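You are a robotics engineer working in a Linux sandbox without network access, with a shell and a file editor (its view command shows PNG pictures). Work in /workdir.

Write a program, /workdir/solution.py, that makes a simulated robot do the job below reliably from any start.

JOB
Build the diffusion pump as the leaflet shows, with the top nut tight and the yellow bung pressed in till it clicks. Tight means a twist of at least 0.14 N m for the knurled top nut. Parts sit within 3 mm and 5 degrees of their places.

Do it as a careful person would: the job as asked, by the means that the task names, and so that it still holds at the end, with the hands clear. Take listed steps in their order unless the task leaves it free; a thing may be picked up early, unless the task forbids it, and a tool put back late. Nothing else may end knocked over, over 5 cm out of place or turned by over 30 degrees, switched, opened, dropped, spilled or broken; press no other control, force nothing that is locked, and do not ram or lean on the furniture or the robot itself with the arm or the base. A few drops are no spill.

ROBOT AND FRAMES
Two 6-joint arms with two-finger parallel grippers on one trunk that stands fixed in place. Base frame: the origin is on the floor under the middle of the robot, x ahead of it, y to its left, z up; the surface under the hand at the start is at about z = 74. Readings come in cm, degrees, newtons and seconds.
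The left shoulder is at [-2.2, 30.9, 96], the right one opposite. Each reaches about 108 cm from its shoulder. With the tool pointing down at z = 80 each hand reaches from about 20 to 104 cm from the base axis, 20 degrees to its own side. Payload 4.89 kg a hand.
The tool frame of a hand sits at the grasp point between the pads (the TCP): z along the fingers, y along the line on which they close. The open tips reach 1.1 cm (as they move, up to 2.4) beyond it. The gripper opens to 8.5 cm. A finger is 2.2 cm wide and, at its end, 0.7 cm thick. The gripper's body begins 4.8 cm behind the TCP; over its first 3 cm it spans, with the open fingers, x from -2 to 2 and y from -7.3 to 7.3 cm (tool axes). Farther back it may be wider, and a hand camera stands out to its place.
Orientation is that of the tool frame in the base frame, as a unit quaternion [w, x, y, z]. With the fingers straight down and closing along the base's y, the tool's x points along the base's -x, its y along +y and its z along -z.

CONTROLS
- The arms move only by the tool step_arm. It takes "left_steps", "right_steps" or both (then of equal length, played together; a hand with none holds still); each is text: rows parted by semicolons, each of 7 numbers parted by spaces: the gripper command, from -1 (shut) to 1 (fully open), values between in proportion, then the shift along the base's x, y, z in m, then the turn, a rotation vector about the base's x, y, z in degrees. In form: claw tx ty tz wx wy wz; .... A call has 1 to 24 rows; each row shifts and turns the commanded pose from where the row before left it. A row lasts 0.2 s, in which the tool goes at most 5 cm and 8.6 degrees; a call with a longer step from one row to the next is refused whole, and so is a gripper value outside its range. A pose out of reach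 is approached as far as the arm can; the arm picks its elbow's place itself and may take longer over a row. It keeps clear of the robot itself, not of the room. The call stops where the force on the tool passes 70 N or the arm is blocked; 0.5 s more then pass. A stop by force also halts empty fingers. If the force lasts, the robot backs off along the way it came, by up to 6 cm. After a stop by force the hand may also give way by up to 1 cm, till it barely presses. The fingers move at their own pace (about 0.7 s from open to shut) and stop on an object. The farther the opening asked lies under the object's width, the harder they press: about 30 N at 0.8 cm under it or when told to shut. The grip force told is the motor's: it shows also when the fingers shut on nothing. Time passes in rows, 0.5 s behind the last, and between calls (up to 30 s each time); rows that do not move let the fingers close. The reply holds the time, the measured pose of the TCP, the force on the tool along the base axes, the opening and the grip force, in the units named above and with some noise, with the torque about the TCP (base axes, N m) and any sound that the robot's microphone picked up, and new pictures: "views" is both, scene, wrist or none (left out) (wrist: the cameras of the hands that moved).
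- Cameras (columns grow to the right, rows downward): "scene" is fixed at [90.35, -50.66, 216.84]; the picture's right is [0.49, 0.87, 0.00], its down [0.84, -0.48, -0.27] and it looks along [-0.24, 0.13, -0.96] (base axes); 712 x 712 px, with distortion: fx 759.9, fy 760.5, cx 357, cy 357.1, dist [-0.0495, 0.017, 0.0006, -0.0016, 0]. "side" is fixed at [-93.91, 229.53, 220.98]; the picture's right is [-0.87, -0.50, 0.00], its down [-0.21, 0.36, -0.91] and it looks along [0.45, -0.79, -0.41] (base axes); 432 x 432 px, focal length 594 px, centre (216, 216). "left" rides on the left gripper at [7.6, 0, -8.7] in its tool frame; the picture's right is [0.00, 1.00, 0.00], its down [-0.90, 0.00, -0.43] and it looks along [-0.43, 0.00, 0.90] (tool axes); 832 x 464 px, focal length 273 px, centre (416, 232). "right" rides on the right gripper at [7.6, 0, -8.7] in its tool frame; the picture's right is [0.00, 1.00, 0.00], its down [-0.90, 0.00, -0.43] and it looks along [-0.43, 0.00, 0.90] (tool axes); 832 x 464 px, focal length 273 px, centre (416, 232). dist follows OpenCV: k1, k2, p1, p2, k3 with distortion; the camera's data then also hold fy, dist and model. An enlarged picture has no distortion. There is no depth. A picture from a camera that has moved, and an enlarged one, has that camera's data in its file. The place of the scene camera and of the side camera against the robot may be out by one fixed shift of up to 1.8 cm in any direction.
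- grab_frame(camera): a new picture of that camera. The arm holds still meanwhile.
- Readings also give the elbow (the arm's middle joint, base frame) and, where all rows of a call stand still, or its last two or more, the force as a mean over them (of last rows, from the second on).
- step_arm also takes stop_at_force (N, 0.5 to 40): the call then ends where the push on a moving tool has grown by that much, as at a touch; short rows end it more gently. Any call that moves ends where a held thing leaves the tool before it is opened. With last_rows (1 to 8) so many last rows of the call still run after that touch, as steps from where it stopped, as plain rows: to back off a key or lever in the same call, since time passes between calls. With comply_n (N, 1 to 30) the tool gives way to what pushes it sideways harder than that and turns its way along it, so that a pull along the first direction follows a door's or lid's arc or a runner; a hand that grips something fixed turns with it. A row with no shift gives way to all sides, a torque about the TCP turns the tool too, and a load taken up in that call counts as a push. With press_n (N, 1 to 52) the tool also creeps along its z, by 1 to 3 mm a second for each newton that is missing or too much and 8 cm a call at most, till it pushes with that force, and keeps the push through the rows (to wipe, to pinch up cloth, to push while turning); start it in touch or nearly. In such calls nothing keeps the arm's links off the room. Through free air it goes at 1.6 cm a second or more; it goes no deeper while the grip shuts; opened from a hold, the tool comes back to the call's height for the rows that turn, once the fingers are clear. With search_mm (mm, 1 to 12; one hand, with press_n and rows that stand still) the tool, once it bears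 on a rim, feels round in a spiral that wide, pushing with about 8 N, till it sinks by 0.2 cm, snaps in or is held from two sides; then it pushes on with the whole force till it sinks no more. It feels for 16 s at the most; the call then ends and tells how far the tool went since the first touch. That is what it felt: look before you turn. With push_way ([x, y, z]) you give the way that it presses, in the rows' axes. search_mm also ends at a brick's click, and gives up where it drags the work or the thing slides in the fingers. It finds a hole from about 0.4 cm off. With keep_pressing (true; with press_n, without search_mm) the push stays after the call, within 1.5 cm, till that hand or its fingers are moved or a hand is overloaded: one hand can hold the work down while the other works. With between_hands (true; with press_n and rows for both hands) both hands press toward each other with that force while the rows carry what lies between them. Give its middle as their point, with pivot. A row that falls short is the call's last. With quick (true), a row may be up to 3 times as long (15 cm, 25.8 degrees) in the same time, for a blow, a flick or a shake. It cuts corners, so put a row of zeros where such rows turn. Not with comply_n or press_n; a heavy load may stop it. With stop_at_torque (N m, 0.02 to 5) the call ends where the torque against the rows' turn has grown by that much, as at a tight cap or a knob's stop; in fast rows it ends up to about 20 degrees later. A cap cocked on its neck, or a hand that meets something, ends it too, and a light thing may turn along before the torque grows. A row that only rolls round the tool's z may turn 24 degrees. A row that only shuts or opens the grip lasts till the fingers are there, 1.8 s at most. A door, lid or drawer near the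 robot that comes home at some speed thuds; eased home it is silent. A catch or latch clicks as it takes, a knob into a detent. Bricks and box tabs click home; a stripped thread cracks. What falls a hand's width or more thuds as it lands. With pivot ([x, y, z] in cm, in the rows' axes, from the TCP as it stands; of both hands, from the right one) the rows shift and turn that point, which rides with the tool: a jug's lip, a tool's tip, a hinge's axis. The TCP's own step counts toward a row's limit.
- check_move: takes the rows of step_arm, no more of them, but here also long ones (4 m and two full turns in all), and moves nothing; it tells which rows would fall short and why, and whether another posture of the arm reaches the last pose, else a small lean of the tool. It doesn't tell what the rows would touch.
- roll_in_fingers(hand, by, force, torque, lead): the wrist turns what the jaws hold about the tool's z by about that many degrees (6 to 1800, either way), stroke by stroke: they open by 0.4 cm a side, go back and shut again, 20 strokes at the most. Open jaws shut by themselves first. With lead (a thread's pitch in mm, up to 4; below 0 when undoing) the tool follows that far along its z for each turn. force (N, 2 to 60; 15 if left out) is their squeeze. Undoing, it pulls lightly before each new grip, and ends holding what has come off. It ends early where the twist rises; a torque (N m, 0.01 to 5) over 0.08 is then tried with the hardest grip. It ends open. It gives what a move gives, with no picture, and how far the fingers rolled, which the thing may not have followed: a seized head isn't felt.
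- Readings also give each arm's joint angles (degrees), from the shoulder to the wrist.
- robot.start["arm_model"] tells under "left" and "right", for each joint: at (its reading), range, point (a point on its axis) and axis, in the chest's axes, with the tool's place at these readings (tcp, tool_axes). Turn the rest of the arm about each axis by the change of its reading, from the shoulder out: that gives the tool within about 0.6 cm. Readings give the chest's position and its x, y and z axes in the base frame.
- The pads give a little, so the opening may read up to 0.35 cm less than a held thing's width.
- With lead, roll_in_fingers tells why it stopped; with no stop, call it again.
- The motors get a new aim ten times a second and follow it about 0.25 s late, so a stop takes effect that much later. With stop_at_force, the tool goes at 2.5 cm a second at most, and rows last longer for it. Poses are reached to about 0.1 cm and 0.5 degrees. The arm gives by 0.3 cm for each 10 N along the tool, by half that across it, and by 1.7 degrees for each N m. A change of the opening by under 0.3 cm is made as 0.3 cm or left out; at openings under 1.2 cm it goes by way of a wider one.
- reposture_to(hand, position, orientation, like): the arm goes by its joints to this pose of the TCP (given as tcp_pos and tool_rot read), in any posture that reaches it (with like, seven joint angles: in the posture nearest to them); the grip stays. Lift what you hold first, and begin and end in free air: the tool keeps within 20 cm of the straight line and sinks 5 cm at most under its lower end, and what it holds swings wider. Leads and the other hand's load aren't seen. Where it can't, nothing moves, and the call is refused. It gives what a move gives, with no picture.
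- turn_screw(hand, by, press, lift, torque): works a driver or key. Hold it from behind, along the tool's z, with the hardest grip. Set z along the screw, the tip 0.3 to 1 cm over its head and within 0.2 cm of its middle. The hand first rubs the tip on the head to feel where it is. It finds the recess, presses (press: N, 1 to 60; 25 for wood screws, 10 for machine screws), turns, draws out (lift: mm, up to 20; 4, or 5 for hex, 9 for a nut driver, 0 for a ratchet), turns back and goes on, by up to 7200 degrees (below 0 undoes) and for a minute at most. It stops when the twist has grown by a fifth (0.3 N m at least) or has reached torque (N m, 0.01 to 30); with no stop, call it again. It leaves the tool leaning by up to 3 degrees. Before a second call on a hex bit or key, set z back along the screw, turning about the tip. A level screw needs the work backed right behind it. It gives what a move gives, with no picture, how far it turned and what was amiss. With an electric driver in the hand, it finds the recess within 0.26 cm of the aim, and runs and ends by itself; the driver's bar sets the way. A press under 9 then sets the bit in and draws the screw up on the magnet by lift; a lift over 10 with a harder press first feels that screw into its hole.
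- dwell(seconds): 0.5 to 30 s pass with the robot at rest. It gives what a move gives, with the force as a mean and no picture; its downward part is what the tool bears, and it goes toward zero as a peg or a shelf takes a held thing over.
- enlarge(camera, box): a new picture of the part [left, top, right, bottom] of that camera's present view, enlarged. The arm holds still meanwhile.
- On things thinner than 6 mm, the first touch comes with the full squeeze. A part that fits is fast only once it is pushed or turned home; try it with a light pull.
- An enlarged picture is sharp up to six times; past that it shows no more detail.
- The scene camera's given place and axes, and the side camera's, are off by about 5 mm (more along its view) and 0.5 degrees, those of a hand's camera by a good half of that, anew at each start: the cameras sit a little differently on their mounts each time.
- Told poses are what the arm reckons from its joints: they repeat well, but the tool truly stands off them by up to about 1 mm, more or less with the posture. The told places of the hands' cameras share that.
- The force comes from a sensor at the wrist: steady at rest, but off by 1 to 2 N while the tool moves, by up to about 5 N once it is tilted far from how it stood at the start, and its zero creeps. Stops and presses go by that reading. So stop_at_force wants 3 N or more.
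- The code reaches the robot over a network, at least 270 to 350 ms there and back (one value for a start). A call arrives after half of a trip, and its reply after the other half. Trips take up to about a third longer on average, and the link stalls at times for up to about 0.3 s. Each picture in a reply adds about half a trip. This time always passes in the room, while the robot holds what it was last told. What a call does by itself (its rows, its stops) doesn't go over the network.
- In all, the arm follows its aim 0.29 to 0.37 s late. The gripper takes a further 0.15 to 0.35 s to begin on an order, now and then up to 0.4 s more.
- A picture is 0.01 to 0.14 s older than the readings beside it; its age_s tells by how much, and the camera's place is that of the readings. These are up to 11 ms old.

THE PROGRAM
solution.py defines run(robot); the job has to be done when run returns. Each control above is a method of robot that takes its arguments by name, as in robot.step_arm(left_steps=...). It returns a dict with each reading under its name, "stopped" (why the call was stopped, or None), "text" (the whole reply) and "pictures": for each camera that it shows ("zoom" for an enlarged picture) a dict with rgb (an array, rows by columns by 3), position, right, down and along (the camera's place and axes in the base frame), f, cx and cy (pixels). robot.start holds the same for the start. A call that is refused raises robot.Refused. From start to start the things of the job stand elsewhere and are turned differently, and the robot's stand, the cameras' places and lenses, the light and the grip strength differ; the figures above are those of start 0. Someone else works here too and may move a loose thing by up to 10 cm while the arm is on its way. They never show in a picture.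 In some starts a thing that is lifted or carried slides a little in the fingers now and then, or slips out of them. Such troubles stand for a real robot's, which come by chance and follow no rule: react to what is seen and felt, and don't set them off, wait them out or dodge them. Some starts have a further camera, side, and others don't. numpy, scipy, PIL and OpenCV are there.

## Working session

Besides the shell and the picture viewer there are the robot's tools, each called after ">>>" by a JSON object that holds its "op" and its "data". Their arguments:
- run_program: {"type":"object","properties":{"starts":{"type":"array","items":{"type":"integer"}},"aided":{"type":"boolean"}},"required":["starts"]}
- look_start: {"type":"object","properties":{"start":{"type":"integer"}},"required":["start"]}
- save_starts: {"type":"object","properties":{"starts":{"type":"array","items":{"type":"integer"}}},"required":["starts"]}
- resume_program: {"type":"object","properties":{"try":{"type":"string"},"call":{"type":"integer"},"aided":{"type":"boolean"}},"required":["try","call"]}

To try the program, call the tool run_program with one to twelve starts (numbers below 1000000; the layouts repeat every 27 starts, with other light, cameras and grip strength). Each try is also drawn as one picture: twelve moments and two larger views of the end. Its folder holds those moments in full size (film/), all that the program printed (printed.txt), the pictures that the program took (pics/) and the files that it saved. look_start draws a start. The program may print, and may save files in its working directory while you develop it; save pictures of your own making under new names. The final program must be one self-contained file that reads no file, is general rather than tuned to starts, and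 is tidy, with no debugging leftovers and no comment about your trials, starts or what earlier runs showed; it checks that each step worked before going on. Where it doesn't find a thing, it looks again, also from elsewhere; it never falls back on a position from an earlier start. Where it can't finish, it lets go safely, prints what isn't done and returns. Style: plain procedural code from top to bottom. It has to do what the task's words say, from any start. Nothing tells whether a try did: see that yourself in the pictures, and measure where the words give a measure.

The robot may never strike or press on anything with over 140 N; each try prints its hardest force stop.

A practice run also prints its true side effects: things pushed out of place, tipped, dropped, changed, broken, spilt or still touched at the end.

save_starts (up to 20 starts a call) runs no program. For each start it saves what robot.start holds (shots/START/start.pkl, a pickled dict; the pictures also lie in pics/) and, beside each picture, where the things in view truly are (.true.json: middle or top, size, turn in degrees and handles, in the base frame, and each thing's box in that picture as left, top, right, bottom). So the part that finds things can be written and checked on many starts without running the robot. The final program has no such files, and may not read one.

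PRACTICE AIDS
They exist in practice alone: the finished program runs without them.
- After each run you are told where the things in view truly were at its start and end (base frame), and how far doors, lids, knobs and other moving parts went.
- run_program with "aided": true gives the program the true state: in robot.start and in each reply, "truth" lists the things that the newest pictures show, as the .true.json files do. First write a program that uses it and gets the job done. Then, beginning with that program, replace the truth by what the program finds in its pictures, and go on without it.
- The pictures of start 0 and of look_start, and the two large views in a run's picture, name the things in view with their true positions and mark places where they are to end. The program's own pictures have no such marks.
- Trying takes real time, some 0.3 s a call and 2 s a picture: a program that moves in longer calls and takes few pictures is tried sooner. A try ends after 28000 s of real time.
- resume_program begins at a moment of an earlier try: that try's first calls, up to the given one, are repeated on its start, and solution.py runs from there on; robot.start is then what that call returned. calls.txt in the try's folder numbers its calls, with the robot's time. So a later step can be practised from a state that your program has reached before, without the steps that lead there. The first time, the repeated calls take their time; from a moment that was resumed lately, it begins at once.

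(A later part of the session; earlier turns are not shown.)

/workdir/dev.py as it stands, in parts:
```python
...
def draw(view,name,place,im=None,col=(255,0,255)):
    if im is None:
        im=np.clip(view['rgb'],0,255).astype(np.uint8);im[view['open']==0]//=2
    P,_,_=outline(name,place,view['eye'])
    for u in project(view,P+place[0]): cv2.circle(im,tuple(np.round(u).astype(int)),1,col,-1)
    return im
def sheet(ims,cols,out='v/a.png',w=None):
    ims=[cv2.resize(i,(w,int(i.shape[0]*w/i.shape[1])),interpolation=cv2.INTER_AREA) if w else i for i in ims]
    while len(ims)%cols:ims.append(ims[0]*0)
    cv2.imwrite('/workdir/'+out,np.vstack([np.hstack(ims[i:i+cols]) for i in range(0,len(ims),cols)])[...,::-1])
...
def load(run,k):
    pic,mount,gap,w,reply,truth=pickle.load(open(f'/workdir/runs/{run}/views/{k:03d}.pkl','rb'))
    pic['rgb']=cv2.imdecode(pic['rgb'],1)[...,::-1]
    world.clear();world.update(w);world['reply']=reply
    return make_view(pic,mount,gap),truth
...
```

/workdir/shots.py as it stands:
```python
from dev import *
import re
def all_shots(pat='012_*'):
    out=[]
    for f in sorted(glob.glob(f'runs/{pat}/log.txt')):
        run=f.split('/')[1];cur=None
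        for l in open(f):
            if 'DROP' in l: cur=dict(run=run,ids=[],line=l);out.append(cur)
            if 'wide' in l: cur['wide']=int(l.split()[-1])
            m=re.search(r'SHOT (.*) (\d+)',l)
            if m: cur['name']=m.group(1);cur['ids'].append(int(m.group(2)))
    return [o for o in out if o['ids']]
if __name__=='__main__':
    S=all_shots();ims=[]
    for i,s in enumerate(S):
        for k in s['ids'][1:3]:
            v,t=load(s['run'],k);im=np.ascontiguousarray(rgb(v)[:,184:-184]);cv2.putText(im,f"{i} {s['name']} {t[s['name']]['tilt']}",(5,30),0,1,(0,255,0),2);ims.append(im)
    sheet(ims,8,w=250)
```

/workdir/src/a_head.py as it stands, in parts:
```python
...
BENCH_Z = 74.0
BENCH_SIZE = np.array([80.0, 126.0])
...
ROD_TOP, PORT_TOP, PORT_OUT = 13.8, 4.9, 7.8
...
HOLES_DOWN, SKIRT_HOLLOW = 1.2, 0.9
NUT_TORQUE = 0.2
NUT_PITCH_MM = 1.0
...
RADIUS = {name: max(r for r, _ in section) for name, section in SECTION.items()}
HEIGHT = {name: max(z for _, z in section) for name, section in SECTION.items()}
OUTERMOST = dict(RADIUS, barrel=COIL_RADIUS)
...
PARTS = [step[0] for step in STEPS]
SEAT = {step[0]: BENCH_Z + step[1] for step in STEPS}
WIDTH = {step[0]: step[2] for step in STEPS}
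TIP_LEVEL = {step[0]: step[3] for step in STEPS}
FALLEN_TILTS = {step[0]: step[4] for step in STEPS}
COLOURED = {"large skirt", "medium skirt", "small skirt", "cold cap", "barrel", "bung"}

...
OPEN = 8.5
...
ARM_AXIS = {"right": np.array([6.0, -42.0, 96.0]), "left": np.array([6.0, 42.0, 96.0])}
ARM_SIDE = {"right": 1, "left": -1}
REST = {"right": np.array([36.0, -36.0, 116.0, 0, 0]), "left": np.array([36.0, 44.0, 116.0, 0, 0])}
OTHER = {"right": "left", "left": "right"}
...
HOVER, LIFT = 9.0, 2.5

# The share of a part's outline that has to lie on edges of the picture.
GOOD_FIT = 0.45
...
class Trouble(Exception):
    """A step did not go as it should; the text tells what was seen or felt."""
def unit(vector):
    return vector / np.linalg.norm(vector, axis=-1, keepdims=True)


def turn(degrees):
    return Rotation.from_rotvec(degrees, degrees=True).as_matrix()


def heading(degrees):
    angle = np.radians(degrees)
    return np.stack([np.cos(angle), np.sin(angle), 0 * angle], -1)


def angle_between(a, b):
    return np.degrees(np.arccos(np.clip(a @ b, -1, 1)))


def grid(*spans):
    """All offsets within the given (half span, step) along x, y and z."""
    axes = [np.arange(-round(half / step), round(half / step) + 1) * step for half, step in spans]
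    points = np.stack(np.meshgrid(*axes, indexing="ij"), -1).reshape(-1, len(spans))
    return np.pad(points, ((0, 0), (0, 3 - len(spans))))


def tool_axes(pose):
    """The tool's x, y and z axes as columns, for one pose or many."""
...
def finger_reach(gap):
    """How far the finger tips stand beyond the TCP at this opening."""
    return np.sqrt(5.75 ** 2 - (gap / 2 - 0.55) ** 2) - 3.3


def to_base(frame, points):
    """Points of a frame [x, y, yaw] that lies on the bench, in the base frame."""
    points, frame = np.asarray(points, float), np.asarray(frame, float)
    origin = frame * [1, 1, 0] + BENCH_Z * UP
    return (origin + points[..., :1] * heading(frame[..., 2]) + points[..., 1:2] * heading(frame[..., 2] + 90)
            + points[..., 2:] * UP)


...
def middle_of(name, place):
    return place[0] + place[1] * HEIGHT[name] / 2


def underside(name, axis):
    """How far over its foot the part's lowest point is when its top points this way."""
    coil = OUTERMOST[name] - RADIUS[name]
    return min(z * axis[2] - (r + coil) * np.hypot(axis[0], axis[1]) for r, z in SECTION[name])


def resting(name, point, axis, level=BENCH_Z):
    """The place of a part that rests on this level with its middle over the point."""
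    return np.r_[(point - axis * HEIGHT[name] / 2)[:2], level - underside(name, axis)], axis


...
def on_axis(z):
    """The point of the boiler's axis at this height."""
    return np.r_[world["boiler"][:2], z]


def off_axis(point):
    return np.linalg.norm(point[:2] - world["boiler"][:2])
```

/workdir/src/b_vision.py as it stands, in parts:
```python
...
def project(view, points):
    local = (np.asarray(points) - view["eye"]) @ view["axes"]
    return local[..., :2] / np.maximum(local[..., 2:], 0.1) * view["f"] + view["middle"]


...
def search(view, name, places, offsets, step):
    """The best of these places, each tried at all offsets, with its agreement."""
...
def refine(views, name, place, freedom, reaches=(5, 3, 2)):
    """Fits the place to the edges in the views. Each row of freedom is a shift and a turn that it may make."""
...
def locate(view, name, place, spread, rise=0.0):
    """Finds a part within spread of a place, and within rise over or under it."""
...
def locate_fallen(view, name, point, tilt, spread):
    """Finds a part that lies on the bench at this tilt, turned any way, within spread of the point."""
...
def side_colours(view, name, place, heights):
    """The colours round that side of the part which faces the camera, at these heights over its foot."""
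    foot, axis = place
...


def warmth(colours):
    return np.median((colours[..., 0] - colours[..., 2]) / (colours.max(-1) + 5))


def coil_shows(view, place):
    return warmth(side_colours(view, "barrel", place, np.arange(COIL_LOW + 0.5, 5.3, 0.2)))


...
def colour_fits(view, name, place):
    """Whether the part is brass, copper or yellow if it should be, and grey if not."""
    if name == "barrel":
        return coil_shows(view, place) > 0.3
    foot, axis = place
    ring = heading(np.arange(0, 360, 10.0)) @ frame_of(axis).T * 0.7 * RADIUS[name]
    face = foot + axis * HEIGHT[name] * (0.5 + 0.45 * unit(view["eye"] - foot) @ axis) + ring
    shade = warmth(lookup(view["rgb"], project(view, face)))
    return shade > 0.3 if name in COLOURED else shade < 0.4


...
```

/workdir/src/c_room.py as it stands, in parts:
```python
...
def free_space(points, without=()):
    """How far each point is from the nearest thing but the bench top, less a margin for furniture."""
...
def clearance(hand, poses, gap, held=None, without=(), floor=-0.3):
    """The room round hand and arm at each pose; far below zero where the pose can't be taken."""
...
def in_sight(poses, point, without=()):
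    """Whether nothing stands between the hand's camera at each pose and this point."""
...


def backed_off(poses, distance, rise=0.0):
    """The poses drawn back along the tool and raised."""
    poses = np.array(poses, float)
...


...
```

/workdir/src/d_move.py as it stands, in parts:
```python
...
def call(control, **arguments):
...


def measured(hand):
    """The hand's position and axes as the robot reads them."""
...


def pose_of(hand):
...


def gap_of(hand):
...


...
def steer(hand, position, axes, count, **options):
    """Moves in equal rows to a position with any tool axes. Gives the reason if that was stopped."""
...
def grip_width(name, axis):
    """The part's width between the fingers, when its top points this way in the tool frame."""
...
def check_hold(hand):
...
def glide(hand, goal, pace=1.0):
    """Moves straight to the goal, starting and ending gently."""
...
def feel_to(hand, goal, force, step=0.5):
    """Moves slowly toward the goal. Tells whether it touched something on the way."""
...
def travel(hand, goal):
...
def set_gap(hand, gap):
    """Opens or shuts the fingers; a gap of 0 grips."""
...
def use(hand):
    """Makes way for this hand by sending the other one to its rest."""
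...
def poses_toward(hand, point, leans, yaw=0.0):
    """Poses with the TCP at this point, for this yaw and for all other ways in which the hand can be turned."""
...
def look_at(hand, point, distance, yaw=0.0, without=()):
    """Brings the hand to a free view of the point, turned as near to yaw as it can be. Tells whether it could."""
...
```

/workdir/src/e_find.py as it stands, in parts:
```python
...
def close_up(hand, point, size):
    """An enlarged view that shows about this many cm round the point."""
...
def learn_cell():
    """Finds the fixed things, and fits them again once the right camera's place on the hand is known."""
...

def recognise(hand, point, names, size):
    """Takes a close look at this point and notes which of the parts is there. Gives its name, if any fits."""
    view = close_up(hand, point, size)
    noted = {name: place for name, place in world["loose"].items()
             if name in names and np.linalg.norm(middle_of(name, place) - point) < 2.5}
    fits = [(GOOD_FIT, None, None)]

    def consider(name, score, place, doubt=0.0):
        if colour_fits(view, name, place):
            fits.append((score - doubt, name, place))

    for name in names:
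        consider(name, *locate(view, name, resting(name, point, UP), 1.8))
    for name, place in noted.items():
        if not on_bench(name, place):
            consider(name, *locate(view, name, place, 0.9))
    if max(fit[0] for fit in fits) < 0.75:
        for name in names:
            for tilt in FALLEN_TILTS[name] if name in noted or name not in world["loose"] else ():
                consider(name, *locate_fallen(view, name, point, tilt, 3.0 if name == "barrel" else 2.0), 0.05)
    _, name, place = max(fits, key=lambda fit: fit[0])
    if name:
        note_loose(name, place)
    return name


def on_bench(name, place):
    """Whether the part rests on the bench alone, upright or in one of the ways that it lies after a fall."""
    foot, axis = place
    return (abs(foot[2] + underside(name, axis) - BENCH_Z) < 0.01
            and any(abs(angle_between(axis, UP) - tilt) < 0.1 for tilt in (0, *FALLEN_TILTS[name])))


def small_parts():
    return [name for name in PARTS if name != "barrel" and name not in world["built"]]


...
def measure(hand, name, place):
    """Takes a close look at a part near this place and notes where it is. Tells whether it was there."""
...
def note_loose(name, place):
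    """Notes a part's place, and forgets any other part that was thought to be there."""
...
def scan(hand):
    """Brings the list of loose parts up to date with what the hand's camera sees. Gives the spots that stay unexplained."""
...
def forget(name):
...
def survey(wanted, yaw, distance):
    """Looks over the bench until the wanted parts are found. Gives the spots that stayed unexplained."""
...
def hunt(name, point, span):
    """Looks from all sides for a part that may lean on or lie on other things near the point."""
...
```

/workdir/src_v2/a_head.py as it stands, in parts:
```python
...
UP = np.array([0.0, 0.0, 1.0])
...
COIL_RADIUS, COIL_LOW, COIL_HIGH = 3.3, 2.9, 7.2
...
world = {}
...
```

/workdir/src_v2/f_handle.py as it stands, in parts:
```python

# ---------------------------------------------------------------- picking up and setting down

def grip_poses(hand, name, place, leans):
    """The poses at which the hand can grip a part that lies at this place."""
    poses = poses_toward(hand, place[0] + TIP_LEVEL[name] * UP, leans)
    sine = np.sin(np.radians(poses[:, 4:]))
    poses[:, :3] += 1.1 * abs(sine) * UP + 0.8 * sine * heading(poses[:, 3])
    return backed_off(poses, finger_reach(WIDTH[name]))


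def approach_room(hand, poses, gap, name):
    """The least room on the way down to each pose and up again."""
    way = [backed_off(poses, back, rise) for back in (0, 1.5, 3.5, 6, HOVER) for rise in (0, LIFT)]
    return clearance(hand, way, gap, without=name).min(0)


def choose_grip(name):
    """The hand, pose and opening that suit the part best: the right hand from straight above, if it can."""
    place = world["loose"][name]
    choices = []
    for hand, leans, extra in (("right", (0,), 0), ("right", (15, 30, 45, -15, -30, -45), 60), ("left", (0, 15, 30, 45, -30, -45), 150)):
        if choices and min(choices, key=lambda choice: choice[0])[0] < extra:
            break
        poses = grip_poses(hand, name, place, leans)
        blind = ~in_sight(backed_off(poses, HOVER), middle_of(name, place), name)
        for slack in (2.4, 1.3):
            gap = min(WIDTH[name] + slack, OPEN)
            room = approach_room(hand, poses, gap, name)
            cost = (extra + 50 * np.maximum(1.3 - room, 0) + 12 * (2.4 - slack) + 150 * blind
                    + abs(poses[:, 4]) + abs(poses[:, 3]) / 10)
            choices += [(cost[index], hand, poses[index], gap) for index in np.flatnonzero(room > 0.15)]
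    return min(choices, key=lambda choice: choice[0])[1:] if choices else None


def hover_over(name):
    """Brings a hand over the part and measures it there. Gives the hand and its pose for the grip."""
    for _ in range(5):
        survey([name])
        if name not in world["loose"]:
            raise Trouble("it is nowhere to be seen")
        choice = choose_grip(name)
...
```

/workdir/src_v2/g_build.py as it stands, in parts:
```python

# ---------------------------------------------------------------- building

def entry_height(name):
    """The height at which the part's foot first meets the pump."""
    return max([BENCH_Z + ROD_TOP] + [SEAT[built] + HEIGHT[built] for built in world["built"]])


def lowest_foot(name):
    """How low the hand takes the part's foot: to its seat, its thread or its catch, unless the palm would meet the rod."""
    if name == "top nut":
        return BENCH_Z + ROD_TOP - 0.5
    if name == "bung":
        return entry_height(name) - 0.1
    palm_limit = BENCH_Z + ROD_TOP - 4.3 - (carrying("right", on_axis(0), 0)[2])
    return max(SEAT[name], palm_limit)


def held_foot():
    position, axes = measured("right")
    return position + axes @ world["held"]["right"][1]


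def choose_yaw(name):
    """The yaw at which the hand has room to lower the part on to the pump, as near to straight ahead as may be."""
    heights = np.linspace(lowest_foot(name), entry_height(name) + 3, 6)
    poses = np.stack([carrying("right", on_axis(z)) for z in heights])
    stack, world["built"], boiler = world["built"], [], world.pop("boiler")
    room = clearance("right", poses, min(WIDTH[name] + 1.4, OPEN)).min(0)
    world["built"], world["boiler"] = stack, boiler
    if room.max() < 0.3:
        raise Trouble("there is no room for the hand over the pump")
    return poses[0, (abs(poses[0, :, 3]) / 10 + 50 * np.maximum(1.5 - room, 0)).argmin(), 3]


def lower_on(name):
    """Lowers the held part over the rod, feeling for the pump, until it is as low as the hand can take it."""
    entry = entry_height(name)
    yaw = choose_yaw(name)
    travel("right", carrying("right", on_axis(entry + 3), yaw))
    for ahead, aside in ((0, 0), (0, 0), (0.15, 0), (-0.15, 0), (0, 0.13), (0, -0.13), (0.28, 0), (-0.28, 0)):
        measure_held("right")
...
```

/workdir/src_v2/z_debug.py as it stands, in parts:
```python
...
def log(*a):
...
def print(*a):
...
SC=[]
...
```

```bash
cd /workdir && cat > t15.py <<'E'
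import dev
from shots import *
from multiprocessing import Pool
S=all_shots()
def job(a):
    i,k=a;s=S[i];name=s['name'];v,t=load(s['run'],k);c=np.array(t[name]['centre']);world['loose'].pop(name,None)
    dev.close_up=lambda *a:v;SC=[];_cf=colour_fits
    _r=refine
    def rf(vs,n,*a,**k):
        r=_r(vs,n,*a,**k);SC.append((round(float(r[0]),2),n,int(round(angle_between(r[1][1],UP))),bool(_cf(vs[0],n,r[1]))));return r
    dev.refine=rf
    p=c+np.r_[np.random.default_rng(k).uniform(-.7,.7,2),0];t0=time.time()
    r=recognise('right',p,[name] if name=='barrel' else small_parts(),9);dev.refine=_r
    o=f"{i} v{k} {name} {t[name]['tilt']} -> {'ok' if r==name else r} "
    if r: pl=world['loose'][r];o+=f"d {np.linalg.norm(middle_of(r,pl)-c):.2f} tilt {angle_between(pl[1],UP):.0f} yaw {np.degrees(np.arctan2(pl[1][1],pl[1][0])):.0f}"
    SC.sort(reverse=True)
    return o+f" {[x[:3] if x[3] else x for x in SC[:2]]} {time.time()-t0:.1f}s".replace("'","")
with Pool(8) as P:
    for o in P.map(job,[(i,k) for i,s in enumerate(S) for k in (s['ids'][0],s['ids'][-1])]): print(o)
E
nproc; OMP_NUM_THREADS=1 python3 t15.py
```

```text
2
0 v48 small chimney 0 -> ok d 0.61 tilt 0 yaw 0 [(0.77, small chimney, 0), (0.43, top nut, 0)] 1.1s
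0 v51 small chimney 0 -> ok d 0.63 tilt 0 yaw 0 [(0.56, small chimney, 0), (0.41, top nut, 0)] 1.8s
1 v41 medium chimney 90 -> ok d 0.13 tilt 90 yaw 32 [(0.68, medium chimney, 90), (0.23, medium chimney, 0)] 2.0s
1 v44 medium chimney 90 -> ok d 0.15 tilt 90 yaw 31 [(0.75, medium chimney, 90), (0.23, cold cap, 0, False)] 2.2s
2 v51 small chimney 90 -> None  [(0.5, small chimney, 90, False), (0.28, large skirt, 0, False)] 1.4s
2 v54 small chimney 90 -> ok d 1.30 tilt 90 yaw -104 [(0.69, small chimney, 90), (0.25, small chimney, 0, False)] 1.4s
3 v61 top nut 180 -> ok d 0.02 tilt 0 yaw 0 [(0.71, top nut, 0), (0.27, small chimney, 0)] 2.2s
3 v64 top nut 180 -> ok d 0.05 tilt 0 yaw 0 [(0.7, top nut, 0), (0.3, small chimney, 0)] 2.1s
4 v70 barrel 90 -> None  [(0.49, barrel, 90, False), (0.19, barrel, 0, False)] 1.6s
4 v73 barrel 90 -> ok d 0.08 tilt 90 yaw 171 [(0.53, barrel, 90, False), (0.13, barrel, 0, False)] 1.2s
5 v32 large skirt 180 -> ok d 0.07 tilt 180 yaw -0 [(0.81, large skirt, 180), (0.55, large skirt, 0)] 1.3s
5 v35 large skirt 180 -> ok d 0.06 tilt 180 yaw -0 [(0.76, large skirt, 180), (0.44, large chimney, 0, False)] 1.1s
6 v44 small chimney 90 -> ok d 0.06 tilt 90 yaw -163 [(0.65, small chimney, 90), (0.22, small chimney, 0)] 1.7s
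6 v47 small chimney 90 -> ok d 0.05 tilt 90 yaw -163 [(0.78, small chimney, 90), (0.22, small chimney, 0)] 2.2s
7 v58 barrel 90 -> ok d 0.09 tilt 90 yaw 89 [(0.57, barrel, 90, False), (0.22, barrel, 0, False)] 1.8s
7 v61 barrel 90 -> None  [(0.41, barrel, 90, False), (0.1, barrel, 0, False)] 1.7s
8 v66 bung 180 -> None  [(0.82, bung, 180, False), (0.51, bung, 144, False)] 3.5s
8 v69 bung 180 -> ok d 0.02 tilt 180 yaw -0 [(0.7, bung, 180), (0.42, bung, 144)] 2.3s
9 v32 large chimney 0 -> None  [(0.37, large chimney, 90), (0.33, large skirt, 0, False)] 1.3s
9 v35 large chimney 0 -> ok d 3.85 tilt 90 yaw 106 [(0.51, large chimney, 90), (0.3, small chimney, 0)] 1.2s
10 v40 large skirt 180 -> ok d 0.17 tilt 180 yaw 0 [(0.76, large skirt, 180), (0.52, large skirt, 0)] 1.2s
10 v43 large skirt 180 -> ok d 0.14 tilt 180 yaw 0 [(0.74, large skirt, 180), (0.45, large skirt, 0)] 1.5s
11 v52 small chimney 90 -> ok d 0.61 tilt 90 yaw 11 [(0.52, small chimney, 90), (0.32, small chimney, 0)] 1.2s
11 v55 small chimney 90 -> ok d 0.61 tilt 90 yaw 9 [(0.66, small chimney, 90), (0.23, large chimney, 0)] 1.1s
12 v67 bung 144 -> ok d 0.11 tilt 144 yaw -122 [(0.75, bung, 144), (0.36, bung, 180)] 3.4s
12 v70 bung 144 -> ok d 0.10 tilt 144 yaw -120 [(0.75, bung, 144), (0.3, cold cap, 0)] 2.6s
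13 v39 medium chimney 90 -> ok d 0.10 tilt 90 yaw -58 [(0.74, medium chimney, 90), (0.21, large chimney, 0)] 2.2s
13 v42 medium chimney 90 -> ok d 0.10 tilt 90 yaw -58 [(0.74, medium chimney, 90), (0.16, top nut, 0)] 2.2s
14 v55 top nut 180 -> ok d 0.06 tilt 0 yaw 0 [(0.77, top nut, 0), (0.37, small chimney, 0)] 1.5s
14 v58 top nut 180 -> ok d 0.06 tilt 0 yaw 0 [(0.75, top nut, 0), (0.36, small chimney, 0)] 1.0s
15 v65 cold cap 180 -> ok d 0.07 tilt 180 yaw 0 [(0.73, cold cap, 180), (0.53, cold cap, 0)] 2.5s
15 v68 cold cap 180 -> ok d 0.07 tilt 180 yaw 0 [(0.68, cold cap, 180), (0.45, cold cap, 0)] 1.9s
16 v44 small chimney 90 -> ok d 0.09 tilt 90 yaw 112 [(0.77, small chimney, 90), (0.25, small chimney, 0)] 1.1s
16 v47 small chimney 90 -> ok d 0.07 tilt 90 yaw 113 [(0.77, small chimney, 90), (0.21, top nut, 0)] 1.2s
17 v51 small skirt 180 -> ok d 0.13 tilt 180 yaw 0 [(0.85, small skirt, 180), (0.57, top nut, 0, False)] 0.5s
17 v54 small skirt 180 -> ok d 0.26 tilt 180 yaw -2 [(0.82, small skirt, 180), (0.33, cold cap, 0)] 1.1s
18 v60 cold cap 180 -> ok d 0.03 tilt 180 yaw -0 [(0.73, cold cap, 180), (0.51, cold cap, 0)] 2.2s
18 v63 cold cap 180 -> ok d 0.05 tilt 180 yaw 0 [(0.64, cold cap, 180), (0.43, medium chimney, 0, False)] 1.8s
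19 v67 barrel 90 -> None  [(0.69, barrel, 90, False), (0.16, barrel, 0, False)] 1.6s
19 v70 barrel 90 -> ok d 0.21 tilt 90 yaw 99 [(0.6, barrel, 90, False), (0.1, barrel, 0, False)] 1.1s
20 v31 medium chimney 90 -> ok d 0.26 tilt 90 yaw -40 [(0.6, medium chimney, 90), (0.27, medium chimney, 0)] 1.5s
20 v34 medium chimney 90 -> ok d 0.11 tilt 90 yaw 49 [(0.82, medium chimney, 90), (0.23, large chimney, 0)] 1.3s
21 v44 small skirt 180 -> ok d 0.06 tilt 180 yaw 0 [(0.85, small skirt, 180), (0.7, top nut, 0, False)] 1.5s
21 v47 small skirt 180 -> ok d 0.08 tilt 180 yaw -0 [(0.79, small skirt, 180), (0.46, top nut, 0, False)] 0.6s
22 v55 barrel 90 -> None  [(0.4, barrel, 90, False), (0.17, barrel, 0, False)] 1.1s
22 v58 barrel 90 -> ok d 0.06 tilt 90 yaw 177 [(0.62, barrel, 90), (0.13, barrel, 0, False)] 0.5s
```

```bash
cd /workdir && cat > t16.py <<'E'
from shots import *
S=all_shots();ims=[]
def W(v,pl):
    c=side_colours(v,'barrel',pl,np.arange(COIL_LOW+.5,5.3,.1));w=(c[...,0]-c[...,2])/(c.max(-1)+5);return np.percentile(w,[50,75]).round(2)
for i in (4,7,19,22):
    s=S[i]
    for k in (s['ids'][0],s['ids'][-1]):
        v,t=load(s['run'],k);c=np.array(t['barrel']['centre']);sc,pl=locate_fallen(v,'barrel',c,90,3.)
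        ims.append(draw(v,'barrel',pl));print(i,round(sc,2),W(v,pl),W(v,(pl[0]+12.4*pl[1],-pl[1])))
sheet(ims,4,w=480)
v,t=load(S[8]['run'],S[8]['ids'][0]);print(v['rgb'][232,416])
import re
for f in sorted(glob.glob('runs/011*/log.txt')):
    for l in open(f):
        m=re.search(r'recognise .*\] barrel v(\d+)',l)
        if m:
            v,t=load(f.split('/')[1],int(m.group(1)));c=np.array(t['barrel']['centre']);print(W(v,resting('barrel',c,UP)),end=' ')
E
python3 t16.py
```

```text
4 0.48 [0.4  0.54] [0.08 0.11]
4 0.51 [0.56 0.62] [0.1  0.13]
7 0.66 [0.29 0.51] [0.   0.01]
7 0.4 [0.34 0.52] [0.   0.02]
19 0.68 [0.3  0.56] [0.16 0.18]
19 0.6 [0.44 0.63] [0.17 0.19]
22 0.58 [0.5 0.6] [0.08 0.15]
22 0.63 [0.56 0.63] [0.12 0.14]
[254.064 254.433 198.98 ]
[0.61 0.67] [0.64 0.68] [0.63 0.68] [0.59 0.61] [0.59 0.62] [0.58 0.6 ] [0.56 0.59] [0.54 0.56] [0.6  0.65] [0.59 0.62] [0.62 0.64] [0.64 0.7 ] [0.61 0.64] [0.61 0.63] [0.63 0.65] [0.6  0.63] [0.59 0.62] [0.59 0.63] [0.59 0.62] [0.57 0.62] [0.59 0.62] [0.6  0.62] 
```

View /workdir/v/a.png

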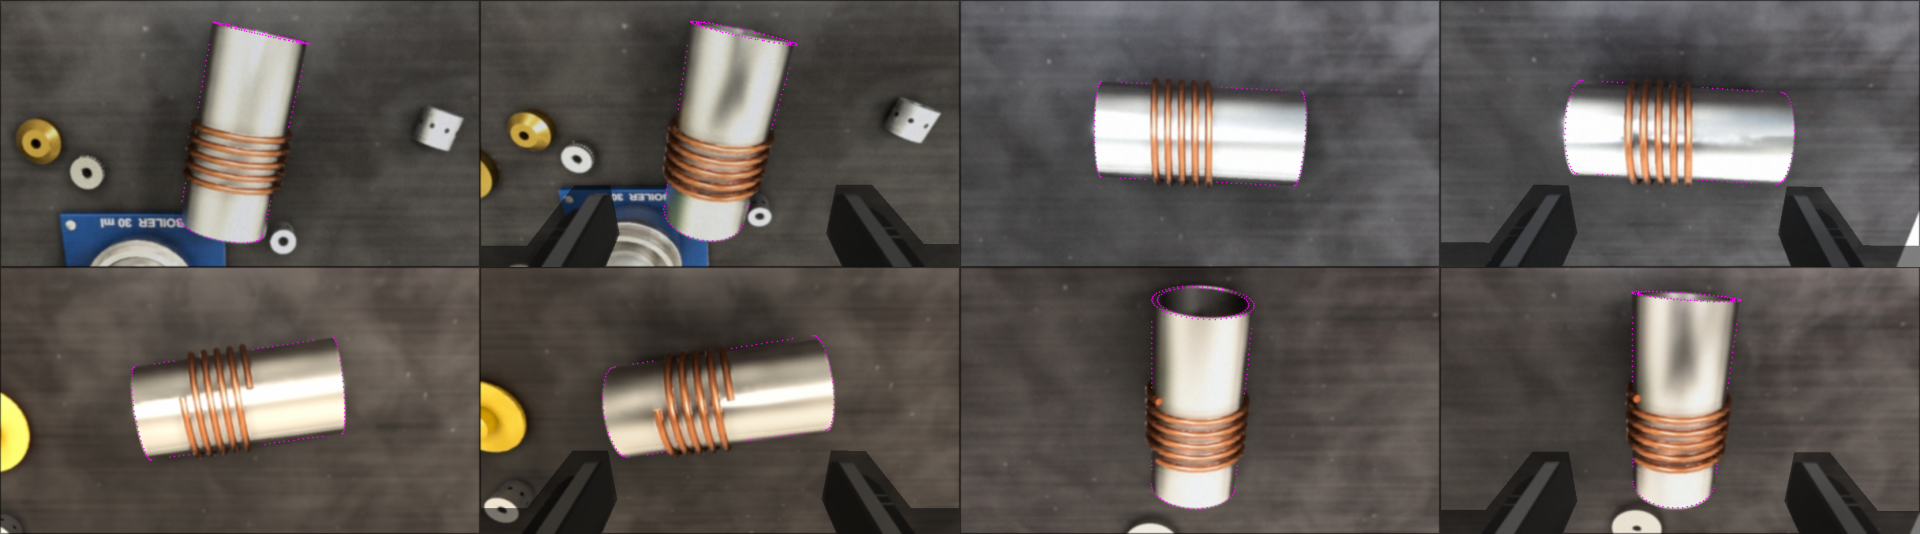

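```bash
cd /workdir && python3 - <<'E'
def sub(f,a,b,n=1):
    s=open(f).read(); assert s.count(a)>=1,(f,a); open(f,'w').write(s.replace(a,b) if n==0 else s.replace(a,b,n))
f='src/a_head.py'
sub(f,'''COLOURED = {"large skirt", "medium skirt", "small skirt", "cold cap", "barrel", "bung"}''',
'''# By how much, at least, red outweighs blue on the parts that are not grey.
WARMTH = {"large skirt": 0.3, "medium skirt": 0.3, "small skirt": 0.3, "cold cap": 0.3, "barrel": 0.35, "bung": 0.15}''')
f='src/b_vision.py'
sub(f,'''def warmth(colours):
    return np.median((colours[..., 0] - colours[..., 2]) / (colours.max(-1) + 5))
''','''def warmth(colours, percentile):
    return np.percentile((colours[..., 0] - colours[..., 2]) / (colours.max(-1) + 5), percentile)
''')
sub(f,"np.arange(COIL_LOW + 0.5, 5.3, 0.2)))","np.arange(COIL_LOW + 0.5, 5.3, 0.1)), 75)")
sub(f,"return coil_shows(view, place) > 0.3","return coil_shows(view, place) > WARMTH[name]")
sub(f,'''project(view, face)))
    return shade > 0.3 if name in COLOURED else shade < 0.4''','''project(view, face)), 50)
    return shade > WARMTH[name] if name in WARMTH else shade < 0.4''')
f='src/e_find.py'
s=open(f).read()
a=s.index("def recognise(");b=s.index("def small_parts")
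s=s[:a]+'''def recognise(hand, point, names, size):
    """Takes a close look at this point and notes which of the parts is there. Gives its name, if any fits."""
    view = close_up(hand, point, size)
    noted = {name: place for name, place in world["loose"].items()
             if name in names and np.linalg.norm(middle_of(name, place) - point) < 2.5}
    fits = [(GOOD_FIT, None, None)]

    def consider(name, score, place, trust):
        if colour_fits(view, name, place):
            fits.append((score + trust, name, place))

    for name in names:
        consider(name, *locate(view, name, resting(name, point, UP), 1.8), 0.0)
    for name, place in noted.items():
        if perched(name, place):
            consider(name, *locate(view, name, place, 0.6), 0.15)
    if max(fit[0] for fit in fits) < 0.75:
        for name in (name for name in names if name in noted or name not in world["loose"]):
            spread, trust = (3.0, 0.1) if name == "barrel" else (2.0, -0.05)
            for tilt in FALLEN_TILTS[name]:
                consider(name, *locate_fallen(view, name, point, tilt, spread), trust)
    _, name, place = max(fits, key=lambda fit: fit[0])
    if name:
        note_loose(name, place)
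    return name


def perched(name, place):
    """Whether the part lies on or leans against something, not in one of the ways that it rests on the bench."""
    foot, axis = place
    return (foot[2] + underside(name, axis) > BENCH_Z + 0.3
            or all(abs(angle_between(axis, UP) - tilt) > 4 for tilt in (0, *FALLEN_TILTS[name])))


'''+s[b:]
s+='''

def find(name):
    """Looks for a part that is not where it was, in ever more places. Tells whether it is known now."""
    for yaw, distance in LOOKS:
        if name in world["loose"]:
            break
        use("right")
        odd = survey([name], yaw, distance)
        last = world["last seen"].get(name, on_axis(BENCH_Z))
        spots = [(on_axis(BENCH_Z), 9.0)]
        for point in sorted(odd, key=lambda point: np.linalg.norm(point - last)):
            if all(np.linalg.norm(point - other) > 3 for other, _ in spots):
                spots.append((point, 3.0))
        for point, span in spots[:4]:
            if name not in world["loose"]:
                hunt(name, point, span + 3 * (name == "barrel"))
    return name in world["loose"]
'''
open(f,'w').write(s)
sub('src/a_head.py','''# The share of''','''# The yaws and distances from which the bench is searched, one after the other.
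LOOKS = ((0, 32), (70, 24), (-70, 24), (140, 30))

# The share of''')

open('src/f_handle.py','w').write('''

# ---------------------------------------------------------------- picking up and setting down

def grip_poses(hand, name, place, leans):
    """The poses at which the hand can grip a part at this place, and the way its top then points in the tool frame."""
    foot, axis = place
    poses = poses_toward(hand, foot, leans, np.degrees(np.arctan2(axis[1], axis[0])) if abs(axis[2]) < 0.998 else 0.0)
    crosswise = abs(heading(poses[:, 3] + 90) @ axis)
    poses = poses[(abs(axis[2]) > 0.9) | (crosswise < 0.02) | (crosswise > 0.97) & (name != "barrel")]
    axes = tool_axes(poses)
    along, top = axes[..., 2], axis @ axes
    tips = foot + np.where(abs(top[:, 1:2]) > 0.7, HEIGHT[name] / 2, TIP_LEVEL[name] + 0.7) * axis + 0.7 * along
    overhang = TIP_LEVEL[name] - 0.25 + 1.1 * abs(top[:, 0]) - (tips - foot) @ axis
    tips += (np.maximum(overhang, 0) * (top[:, 2] < -0.5))[:, None] * axis
    lowest = foot[2] + underside(name, axis) + (0.3 if perched(name, place) else 0.15)
    tips[:, 2] = np.maximum(tips[:, 2], lowest + 1.1 * abs(axes[:, 2, 0]))
    poses[:, :3] = tips - finger_reach(grip_width(name, top))[:, None] * along
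    return poses, top


def slant_in_hand(top):
    """By how many degrees a part's top points away from the palm."""
    return np.degrees(np.arccos(np.clip(-top[..., 2], -1, 1)))


def detour(hand, top):
    """A cost for the handling that has to follow a grip before the part can go on to the pump."""
    slant, square = slant_in_hand(top), abs(top[..., 1]) < 0.08
    ways = [square & (slant < 4) & (hand == "right"), square & (slant < 50), square & (slant > 160)]
    return np.select(ways, [0, 60, 120], 200)


def approach_room(hand, poses, gap, without):
    """The least room on the way down to each pose and up again."""
    way = [backed_off(poses, back, rise) for back in (0, 1.5, 3.5, 6, HOVER) for rise in (0, LIFT)]
    return clearance(hand, way, gap, without=without).min(0)


def touched_by_grip(name, place):
    """What the fingers may come close to: the part, and the pump if the part is on its axis."""
    return [name, "pump"] if off_axis(place[0]) < 0.4 else [name]


def choose_grip(name, place, hands=("right", "left")):
    """The cost, hand, pose and opening of the grip that suits the part best; a cost of infinity if none is free."""
    without = touched_by_grip(name, place)
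    best = (np.inf, None, None, None)
    for hand, leans, least in (("right", (0,), 0), ("right", (15, 30, 45, -15, -30, -45), 60), ("left", (0, 15, 30, 45, -15, -30, -45), 150)):
        if hand not in hands or best[0] < least:
            continue
        poses, top = grip_poses(hand, name, place, leans)
        widths = grip_width(name, top)
        blind = ~in_sight(backed_off(poses, HOVER), middle_of(name, place), without)
        costs = detour(hand, top) + 90 * (hand == "left") + 150 * blind + abs(poses[:, 4]) / 2 + abs(poses[:, 3]) / 10
        for width in np.unique(widths):
            for slack, narrow in ((2.4, 0), (1.3, 13), (0.7, 60)):
                chosen, gap = np.flatnonzero(widths == width), min(width + slack, OPEN)
                room = approach_room(hand, poses[chosen], gap, without)
                cost = costs[chosen] + narrow + 50 * np.maximum(1.3 - room, 0) + np.select([room < -0.1, room < 0.15], [np.inf, 200], 0)
                if cost.min() < best[0]:
                    best = (cost.min(), hand, poses[chosen[cost.argmin()]], gap)
    return best


def hover_over(name):
    """Brings a hand over the part and measures it there. Gives the hand and its pose for the grip."""
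    for _ in range(4):
        planned = world["loose"][name]
        _, hand, pose, gap = choose_grip(name, planned)
        if hand is None:
            raise Trouble("no hand can get at it")
        use(hand)
        set_gap(hand, gap)
        travel(hand, backed_off(pose, HOVER))
        scan(hand)
        if name not in world["loose"] or not measure(hand, name, world["loose"][name]):
            forget(name)
            raise Trouble("it is not where it was")
        place = world["loose"][name]
        if np.linalg.norm(place[0] - planned[0]) < 1.2 and angle_between(place[1], planned[1]) < 10:
            poses, _ = grip_poses(hand, name, place, [pose[4]])
            pose = poses[abs(poses[:, 3] - pose[3]).argmin()]
            if approach_room(hand, pose[None], gap, touched_by_grip(name, place))[0] > -0.15:
                return hand, pose
    raise Trouble("it does not keep its place")


def shut_on(hand, name, place):
    """Grips the part between the fingers, checks its width and notes how it sits."""
    position, axes = measured(hand)
    middle, top = (middle_of(name, place) - position) @ axes * [1, 0, 1], place[1] @ axes
    opening = gap_of(hand)
    set_gap(hand, 0)
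    found = gap_of(hand)
    if abs(found - grip_width(name, top) + 0.05) > 0.3:
        set_gap(hand, opening)
        raise Trouble(f"the fingers shut to {found:.1f} cm, which is not its width")
    top = unit(top * np.select([abs(top[1]) < 0.08, abs(top[1]) > 0.7], [np.array([1, 0, 1]), np.array([0, 1, 0])], 1))
    world["held"][hand] = name, middle - top * HEIGHT[name] / 2, top


def take(name):
    """Grips the part where it lies. Gives the hand that holds it."""
    hand, pose = hover_over(name)
    place = world["loose"][name]
    glide(hand, backed_off(pose, HOVER))
    try:
        touched = feel_to(hand, backed_off(pose, 0.8), 5) or feel_to(hand, pose, 5, 0.2)
        if touched and np.linalg.norm(pose_of(hand)[:3] - pose[:3]) > 0.25:
            raise Trouble("the fingers met something on the way down")
        shut_on(hand, name, place)
    except Trouble:
        glide(hand, backed_off(pose, HOVER), 0.5)
        forget(name)
        use("right")
        hunt(name, np.r_[middle_of(name, place)[:2], BENCH_Z], 4.0)
        raise
    forget(name)
    return hand


def lift(hand):
    pose = pose_of(hand)
    glide(hand, backed_off(pose, 0, LIFT), 0.4)
    glide(hand, backed_off(pose, HOVER, LIFT), 0.6)


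def held_place(hand):
    _, foot, axis = world["held"][hand]
    position, axes = measured(hand)
    return position + axes @ foot, axes @ axis


def measure_held(hand):
    """Finds how the part sits in the fingers now. Tells whether it could be made out."""
    name, _, top = world["held"][hand]
    position, axes = measured(hand)
    place = held_place(hand)
    if name == "barrel":
        view = close_up(hand, place[0] + 9.5 * place[1], 15)
    else:
        view = close_up(hand, middle_of(name, place), 2 * RADIUS[name] + 3)
    shifts, nod = np.pad(axes.T, ((0, 0), (0, 3))), np.r_[0, 0, 0, 3 * axes[:, 1]]
    _, steady = search(view, name, [place], grid((0.4, 0.04), (0.2, 0.04)) @ axes.T, 0.05)
    steady_score, steady = refine([view], name, steady, shifts[:2])
    pivot = position + axes[:, 2] * (finger_reach(grip_width(name, top)) - 0.7)
    tilts = [turn(angle * axes[:, 1]) for angle in np.arange(-36, 37, 3 if name == "barrel" else 6)]
    _, slid = search(view, name, [(pivot + tilt @ (place[0] - pivot), tilt @ place[1]) for tilt in tilts],
                     grid((1.5, 0.1), (0.15 if world["mount"][hand].any() else 0.6, 0.15), (1.6, 0.16)) @ axes.T, 0.1)
    score, slid = max((refine([view], name, start, np.vstack([shifts, nod]), (8, 5, 3, 2)) for start in (steady, slid)),
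                      key=lambda fit: fit[0])
    moved = abs((slid[0] - steady[0]) @ axes[:, 2]) > 0.22 or angle_between(slid[1], steady[1]) > (0.7 if name == "barrel" else 2.5)
    if not (score > steady_score + 0.12 or moved and score > steady_score):
        score, slid = steady_score, steady
    if score > 0.3:
        world["held"][hand] = name, (slid[0] - position) @ axes, slid[1] @ axes
    return score > 0.3


def lean_for(hand, tilt):
    """The hand's lean at which the held part is tilted so far from upright."""
    top = world["held"][hand][2]
    return 0.0 if abs(top[1]) > 0.7 else (np.degrees(np.arctan2(-top[0], -top[2])) - tilt + 180) % 360 - 180


def carrying(hand, point, yaw=None, tilt=0.0):
    """The poses, or the one at this yaw, at which the held part has this tilt and would rest on the point."""
    name, foot, top = world["held"][hand]
    lean = lean_for(hand, tilt)
    poses = poses_toward(hand, point, [lean]) if yaw is None else np.r_[point, yaw, lean]
    axis = tool_axes([0, 0, 0, 0, lean]) @ top
    poses[..., :3] -= tool_axes(poses) @ (foot + top * HEIGHT[name] / 2) + (underside(name, axis) - axis[2] * HEIGHT[name] / 2) * UP
    return poses


def free_spot(hand, tilt):
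    """A spot and a yaw at which the hand can leave the part where the right hand has an easy grip on it."""
    name, _, top = world["held"][hand]
    spots = to_base(world["bench"], grid((15, 3), (36, 3)) + [30, BENCH_SIZE[1] / 2, 0])
    spots = spots[free_space(spots + 0.5 * UP) > OUTERMOST[name] + 4 + HEIGHT[name] / 2 * (tilt != 0)]
    ways = np.linalg.norm(spots - pose_of(hand)[:3], axis=1) + 1.5 * np.linalg.norm(spots - on_axis(BENCH_Z), axis=1)
    for spot in spots[np.argsort(ways)]:
        poses = carrying(hand, spot, None, tilt)[::4]
        poses = poses[approach_room(hand, poses, OPEN, ()) > 1.5]
        for pose in sorted(poses, key=lambda pose: abs(pose[3] - pose_of(hand)[3])):
            axis = tool_axes(pose) @ top
            regrips, tops = grip_poses("right", name, resting(name, spot, axis), (0,) if abs(axis[2]) > 0.5 else (-45, 45))
            easy = detour("right", tops) <= (0 if axis[2] > 0.999 else 120)
            if not easy.any() or (approach_room("right", regrips[easy], OPEN, ()) > 1.5).sum() >= min(4, easy.sum() / 4):
                return spot, pose[3]
    raise Trouble("there is no free spot to put it on")


def set_down(hand):
    """Puts the held part on a free spot of the bench, upright if the hand can lean that far, and lets go."""
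    name = world["held"][hand][0]
    tilt = next(tilt for tilt in (0, 180, 90, -90) if abs(lean_for(hand, tilt)) < 52)
    spot, yaw = free_spot(hand, tilt)
    use(hand)
    travel(hand, backed_off(carrying(hand, spot, yaw, tilt), HOVER, LIFT))
    measure_held(hand)
    if abs(lean_for(hand, tilt)) > 55:
        raise Trouble("it has turned in the fingers")
    glide(hand, carrying(hand, spot + 2 * LIFT * UP, yaw, tilt), 0.6)
    if not feel_to(hand, carrying(hand, spot + 1.0 * UP, yaw, tilt), 4):
        feel_to(hand, carrying(hand, spot - 1.0 * UP, yaw, tilt), 4, 0.12)
    axis = held_place(hand)[1]
    set_gap(hand, gap_of(hand) + 2.4)
    world["loose"][name] = resting(name, spot, UP if axis[2] > 0.9 else axis)
    glide(hand, backed_off(pose_of(hand), HOVER), 0.6)


def meeting_place():
    """A point low over the bench and a yaw at which the two hands have room to face each other."""
    for z in (18, 22, 26, 30):
        spots = to_base(world["bench"], grid((9, 3), (12, 3)) + [21, 80, z])
        poses = np.array([[*spot, yaw, 90] for spot in spots for yaw in (40, 50, 60)])
        rooms = []
        for hand in OTHER:
            way = np.array([backed_off(poses * [1, 1, 1, 1, ARM_SIDE[hand]], back) for back in (0, 8, 16, 22)])
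            rooms += [clearance(hand, way[:3], OPEN, floor=1.5).min(0), free_space(way[..., :3]).min(0) - 9]
        if np.min(rooms, 0).max() > 2:
            pose = poses[np.min(rooms, 0).argmax()]
            return pose[:3], pose[3]
    raise Trouble("there is no room for the hands to meet")


def hand_over(giver):
    """Passes a part that is held by its foot to the other hand, which takes it by its top. Gives that hand."""
    taker, name = OTHER[giver], world["held"][giver][0]
    point, yaw = meeting_place()
    use(giver)
    travel(giver, carrying(giver, point, yaw, 90 * ARM_SIDE[giver]))
    measure_held(giver)
    if slant_in_hand(world["held"][giver][2]) < 155:
        raise Trouble("it has turned in the fingers")
    glide(giver, carrying(giver, point, yaw, 90 * ARM_SIDE[giver]), 0.5)
    foot, axis = held_place(giver)
    grip = np.r_[foot + axis * (TIP_LEVEL[name] + finger_reach(WIDTH[name])), yaw, 90 * ARM_SIDE[taker]]
    ready, crossed = backed_off(grip, 11), tool_axes(grip) @ turn(90 * UP)
    set_gap(taker, WIDTH[name] + 2.4)
    travel(taker, ready)
    try:
        steer(taker, ready[:3], crossed, 14)
        check_hold(giver)
        if steer(taker, backed_off(grip, 3)[:3], crossed, 16, stop_at_force=5) or steer(taker, grip[:3], crossed, 12, stop_at_force=5):
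            raise Trouble("the hands met something")
        shut_on(taker, name, (foot, axis))
        set_gap(giver, gap_of(giver) + 2.4)
    finally:
        for axes in (crossed, tool_axes(ready)):
            if steer(taker, ready[:3], axes, 14):
                steer(taker, ready[:3], axes, 14)
    check_hold(taker)
    glide(giver, backed_off(pose_of(giver), 6))
    return taker


def move_aside(name):
    hand = take(name)
    lift(hand)
    set_down(hand)
''')

open('src/g_build.py','w').write('''

# ---------------------------------------------------------------- building

def entry_height(name):
    """The height at which the part's foot first meets the pump."""
    return max([BENCH_Z + ROD_TOP] + [SEAT[built] + HEIGHT[built] for built in world["built"]])


def lowest_foot(name):
    """How low the hand takes the part's foot: to its seat, its thread or its catch, unless the palm would meet the rod."""
    if name == "top nut":
        return BENCH_Z + ROD_TOP - 0.5
    if name == "bung":
        return entry_height(name) - 0.1
    palm_limit = BENCH_Z + ROD_TOP - 4.3 - carrying("right", on_axis(0), 0)[2]
    return max(SEAT[name], palm_limit)


def choose_yaw(name):
    """The yaw at which the hand has room to lower the part on to the pump, as near to straight ahead as may be."""
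    poses = np.stack([carrying("right", on_axis(z)) for z in np.linspace(lowest_foot(name), entry_height(name) + 3, 6)])
    room = clearance("right", poses, min(WIDTH[name] + 1.4, OPEN), without=["pump"]).min(0)
    if room.max() < 0.3:
        raise Trouble("there is no room for the hand over the pump")
    return poses[0, (abs(poses[0, :, 3]) / 10 + 50 * np.maximum(1.5 - room, 0)).argmin(), 3]


def descend(name, shift, yaw):
    """Feels its way down the pump's axis, slowly where the part enters and where it seats. Tells whether it got there."""
    entry, lowest = entry_height(name), lowest_foot(name)
    threaded = entry - 0.7 - SKIRT_HOLLOW * ("skirt" in name)
    for z, step, force in ((threaded, 0.13, 10), (lowest + 0.6, 0.4, 10), (lowest - 0.3, 0.13, 6)):
        z = max(z, lowest - 0.3)
        if z < held_place("right")[0][2] - 0.05 and feel_to("right", carrying("right", on_axis(z) + shift, yaw), force, step):
            break
    return held_place("right")[0][2] < lowest + (0.2 if name == "top nut" else 0.35)


def lower_on(name):
    """Lowers the held part over the rod until it is as low as the hand can take it."""
    entry = entry_height(name)
    yaw = choose_yaw(name)
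    use("right")
    travel("right", carrying("right", on_axis(entry + 3), yaw))
    for ahead, aside in ((0, 0), (0, 0), (0.15, 0), (-0.15, 0), (0, 0.13), (0, -0.13), (0.28, 0), (-0.28, 0)):
        if not measure_held("right"):
            raise Trouble("it can't be made out in the fingers")
        _, foot, top = world["held"]["right"]
        if slant_in_hand(top) > 20 or abs(foot[0]) > 1.5 + 0.2 * HEIGHT[name]:
            raise Trouble("it has slid too far in the fingers")
        shift = ahead * heading(yaw) + aside * heading(yaw + 90)
        glide("right", carrying("right", on_axis(entry + 0.9) + shift, yaw), 0.4)
        if descend(name, shift, yaw):
            return
        print(f"{name}: caught {held_place('right')[0][2] - lowest_foot(name):.1f} cm too high")
        glide("right", carrying("right", on_axis(entry + 3) + shift, yaw), 0.4)
    raise Trouble("it does not go on")


def tighten_nut():
    """Rolls the nut down its thread until the twist has risen to the torque."""
    height = held_place("right")[0][2] + TIP_LEVEL["top nut"] + finger_reach(WIDTH["top nut"])
    set_gap("right", WIDTH["top nut"] + 0.9)
    glide("right", np.r_[on_axis(height), pose_of("right")[3], 0], 0.3)
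    for _ in range(6):
        reply = call("roll_in_fingers", hand="right", by=1800, lead=NUT_PITCH_MM, torque=NUT_TORQUE, force=20)
        if "torque asked for" in str(reply["stopped"]):
            return
    raise Trouble("it did not come tight")


def press_bung():
    """Presses the bung in until it clicks."""
    for force in (35, 45, 52):
        reply = call("step_arm", right_steps=";".join(["-1 0 0 0 0 0 0"] * 8), press_n=force, push_way=[0, 0, -1])
        if "snap" in reply["text"] or "click" in reply["text"]:
            return
    raise Trouble("it did not click")


def finish(name):
    """Tightens or presses home what needs it, opens the fingers and lifts the hand off the pump."""
    world["last seen"][name] = on_axis(SEAT[name])
    try:
        if name == "top nut":
            tighten_nut()
        if name == "bung":
            press_bung()
    finally:
        set_gap("right", WIDTH[name] + 1.4)
        pose = pose_of("right")
        glide("right", np.r_[pose[:2], max(entry_height(name), SEAT[name] + HEIGHT[name]) + 6.5, pose[3:]], 0.6)
        set_gap("right", OPEN)


def height_on_pump(name):
    """How far over its seat the present view shows the part on the pump's axis; None where it is not seen there."""
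    seat = on_axis(SEAT[name])
    view = close_up("right", seat + 0.8 * HEIGHT[name] * UP, 15 if name == "barrel" else 2 * RADIUS[name] + 3.5)
    score, place = search(view, name, [(seat, UP)], grid((0.08, 0.04), (0.08, 0.04), (1.5, 0.05)), 0.04)
    return place[0][2] - seat[2] if score > GOOD_FIT and colour_fits(view, name, place) else None


def seen_in_place(name, here):
    """Whether the part is seen on its seat, from here if that is asked or else from other sides.

    A part that sits higher up on the pump's axis is noted as loose.
    """
    over = height_on_pump(name) if here else None
    for yaw in (0, 80, -80):
        if over is None and look_at("right", on_axis(SEAT[name] + HEIGHT[name]), 15, yaw, ["pump"]):
            over = height_on_pump(name)
    if over is not None and over > 0.3:
        world["loose"][name] = on_axis(SEAT[name] + over), UP
    return over is not None and abs(over) <= 0.3


def clear_way(name):
    """Moves the nearest other part aside that a hand can get at."""
    middle = middle_of(name, world["loose"][name])
    distance = {other: np.linalg.norm((middle_of(other, place) - middle)[:2]) - HEIGHT[other]
                for other, place in world["loose"].items() if other != name}
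    for other in sorted(distance, key=distance.get):
        if distance[other] < 10 and choose_grip(other, world["loose"][other])[1]:
            return move_aside(other)
    raise Trouble("no hand can get at it")


def advance(name):
    """Takes the part one stage nearer to its place. Tells whether it was let go of on the pump."""
    for hand in OTHER:
        if world["held"][hand]:
            set_down(hand)
    if choose_grip(name, world["loose"][name])[1] is None:
        clear_way(name)
        return False
    hand = take(name)
    if hand == "right" and name in ("top nut", "bung") and off_axis(held_place(hand)[0]) < 0.4:
        finish(name)
        return True
    lift(hand)
    if slant_in_hand(world["held"][hand][2]) > 160:
        hand = hand_over(hand)
    if detour(hand, world["held"][hand][2]) > 0:
        set_down(hand)
        return False
    lower_on(name)
    finish(name)
    return True


def fit_part(name):
    """Takes one part from the bench to its place, and looks for it anew after a mishap."""
    let_go_on_pump = False
    for _ in range(16):
        try:
            if name not in world["loose"] and not any(world["held"].values()):
                use("right")
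                at_pump = off_axis(world["last seen"].get(name, ARM_AXIS["right"])) < 3
                if at_pump and seen_in_place(name, let_go_on_pump) and (let_go_on_pump or name not in ("top nut", "bung")):
                    return
                if not find(name):
                    break
            let_go_on_pump = False
            let_go_on_pump = advance(name)
        except Trouble as trouble:
            print(f"{name}: {trouble}")
    if not let_go_on_pump:
        raise Trouble(f"the {name} could not be fitted")
    print(f"{name}: it was felt to go on and is seen nowhere else")


def withdraw():
    """Puts down whatever is held and takes both hands away from the bench."""
    for hand in OTHER:
        if world["held"][hand]:
            set_down(hand)
    for hand in OTHER:
        travel(hand, REST[hand])


def run(robot):
    world.update({"robot": robot, "reply": robot.start, "built": [], "loose": {}, "last seen": {},
                  "held": dict.fromkeys(OTHER), "claw": dict.fromkeys(OTHER, 1.0),
                  "mount": dict.fromkeys(OTHER, np.zeros(6))})
    try:
        learn_cell()
        for yaw, distance in LOOKS:
            survey(PARTS, yaw, distance)
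        for name in PARTS:
            fit_part(name)
            world["built"].append(name)
            print(f"{name}: in place")
    except (Trouble, robot.Refused) as trouble:
        print(f"Stopped: {trouble}. Not done: {', '.join(name for name in PARTS if name not in world['built'])}.")
    try:
        if "bench" in world:
            withdraw()
    except (Trouble, robot.Refused) as trouble:
        print(f"The hands could not be withdrawn: {trouble}.")
''')
E
```

```text
(no output)
```

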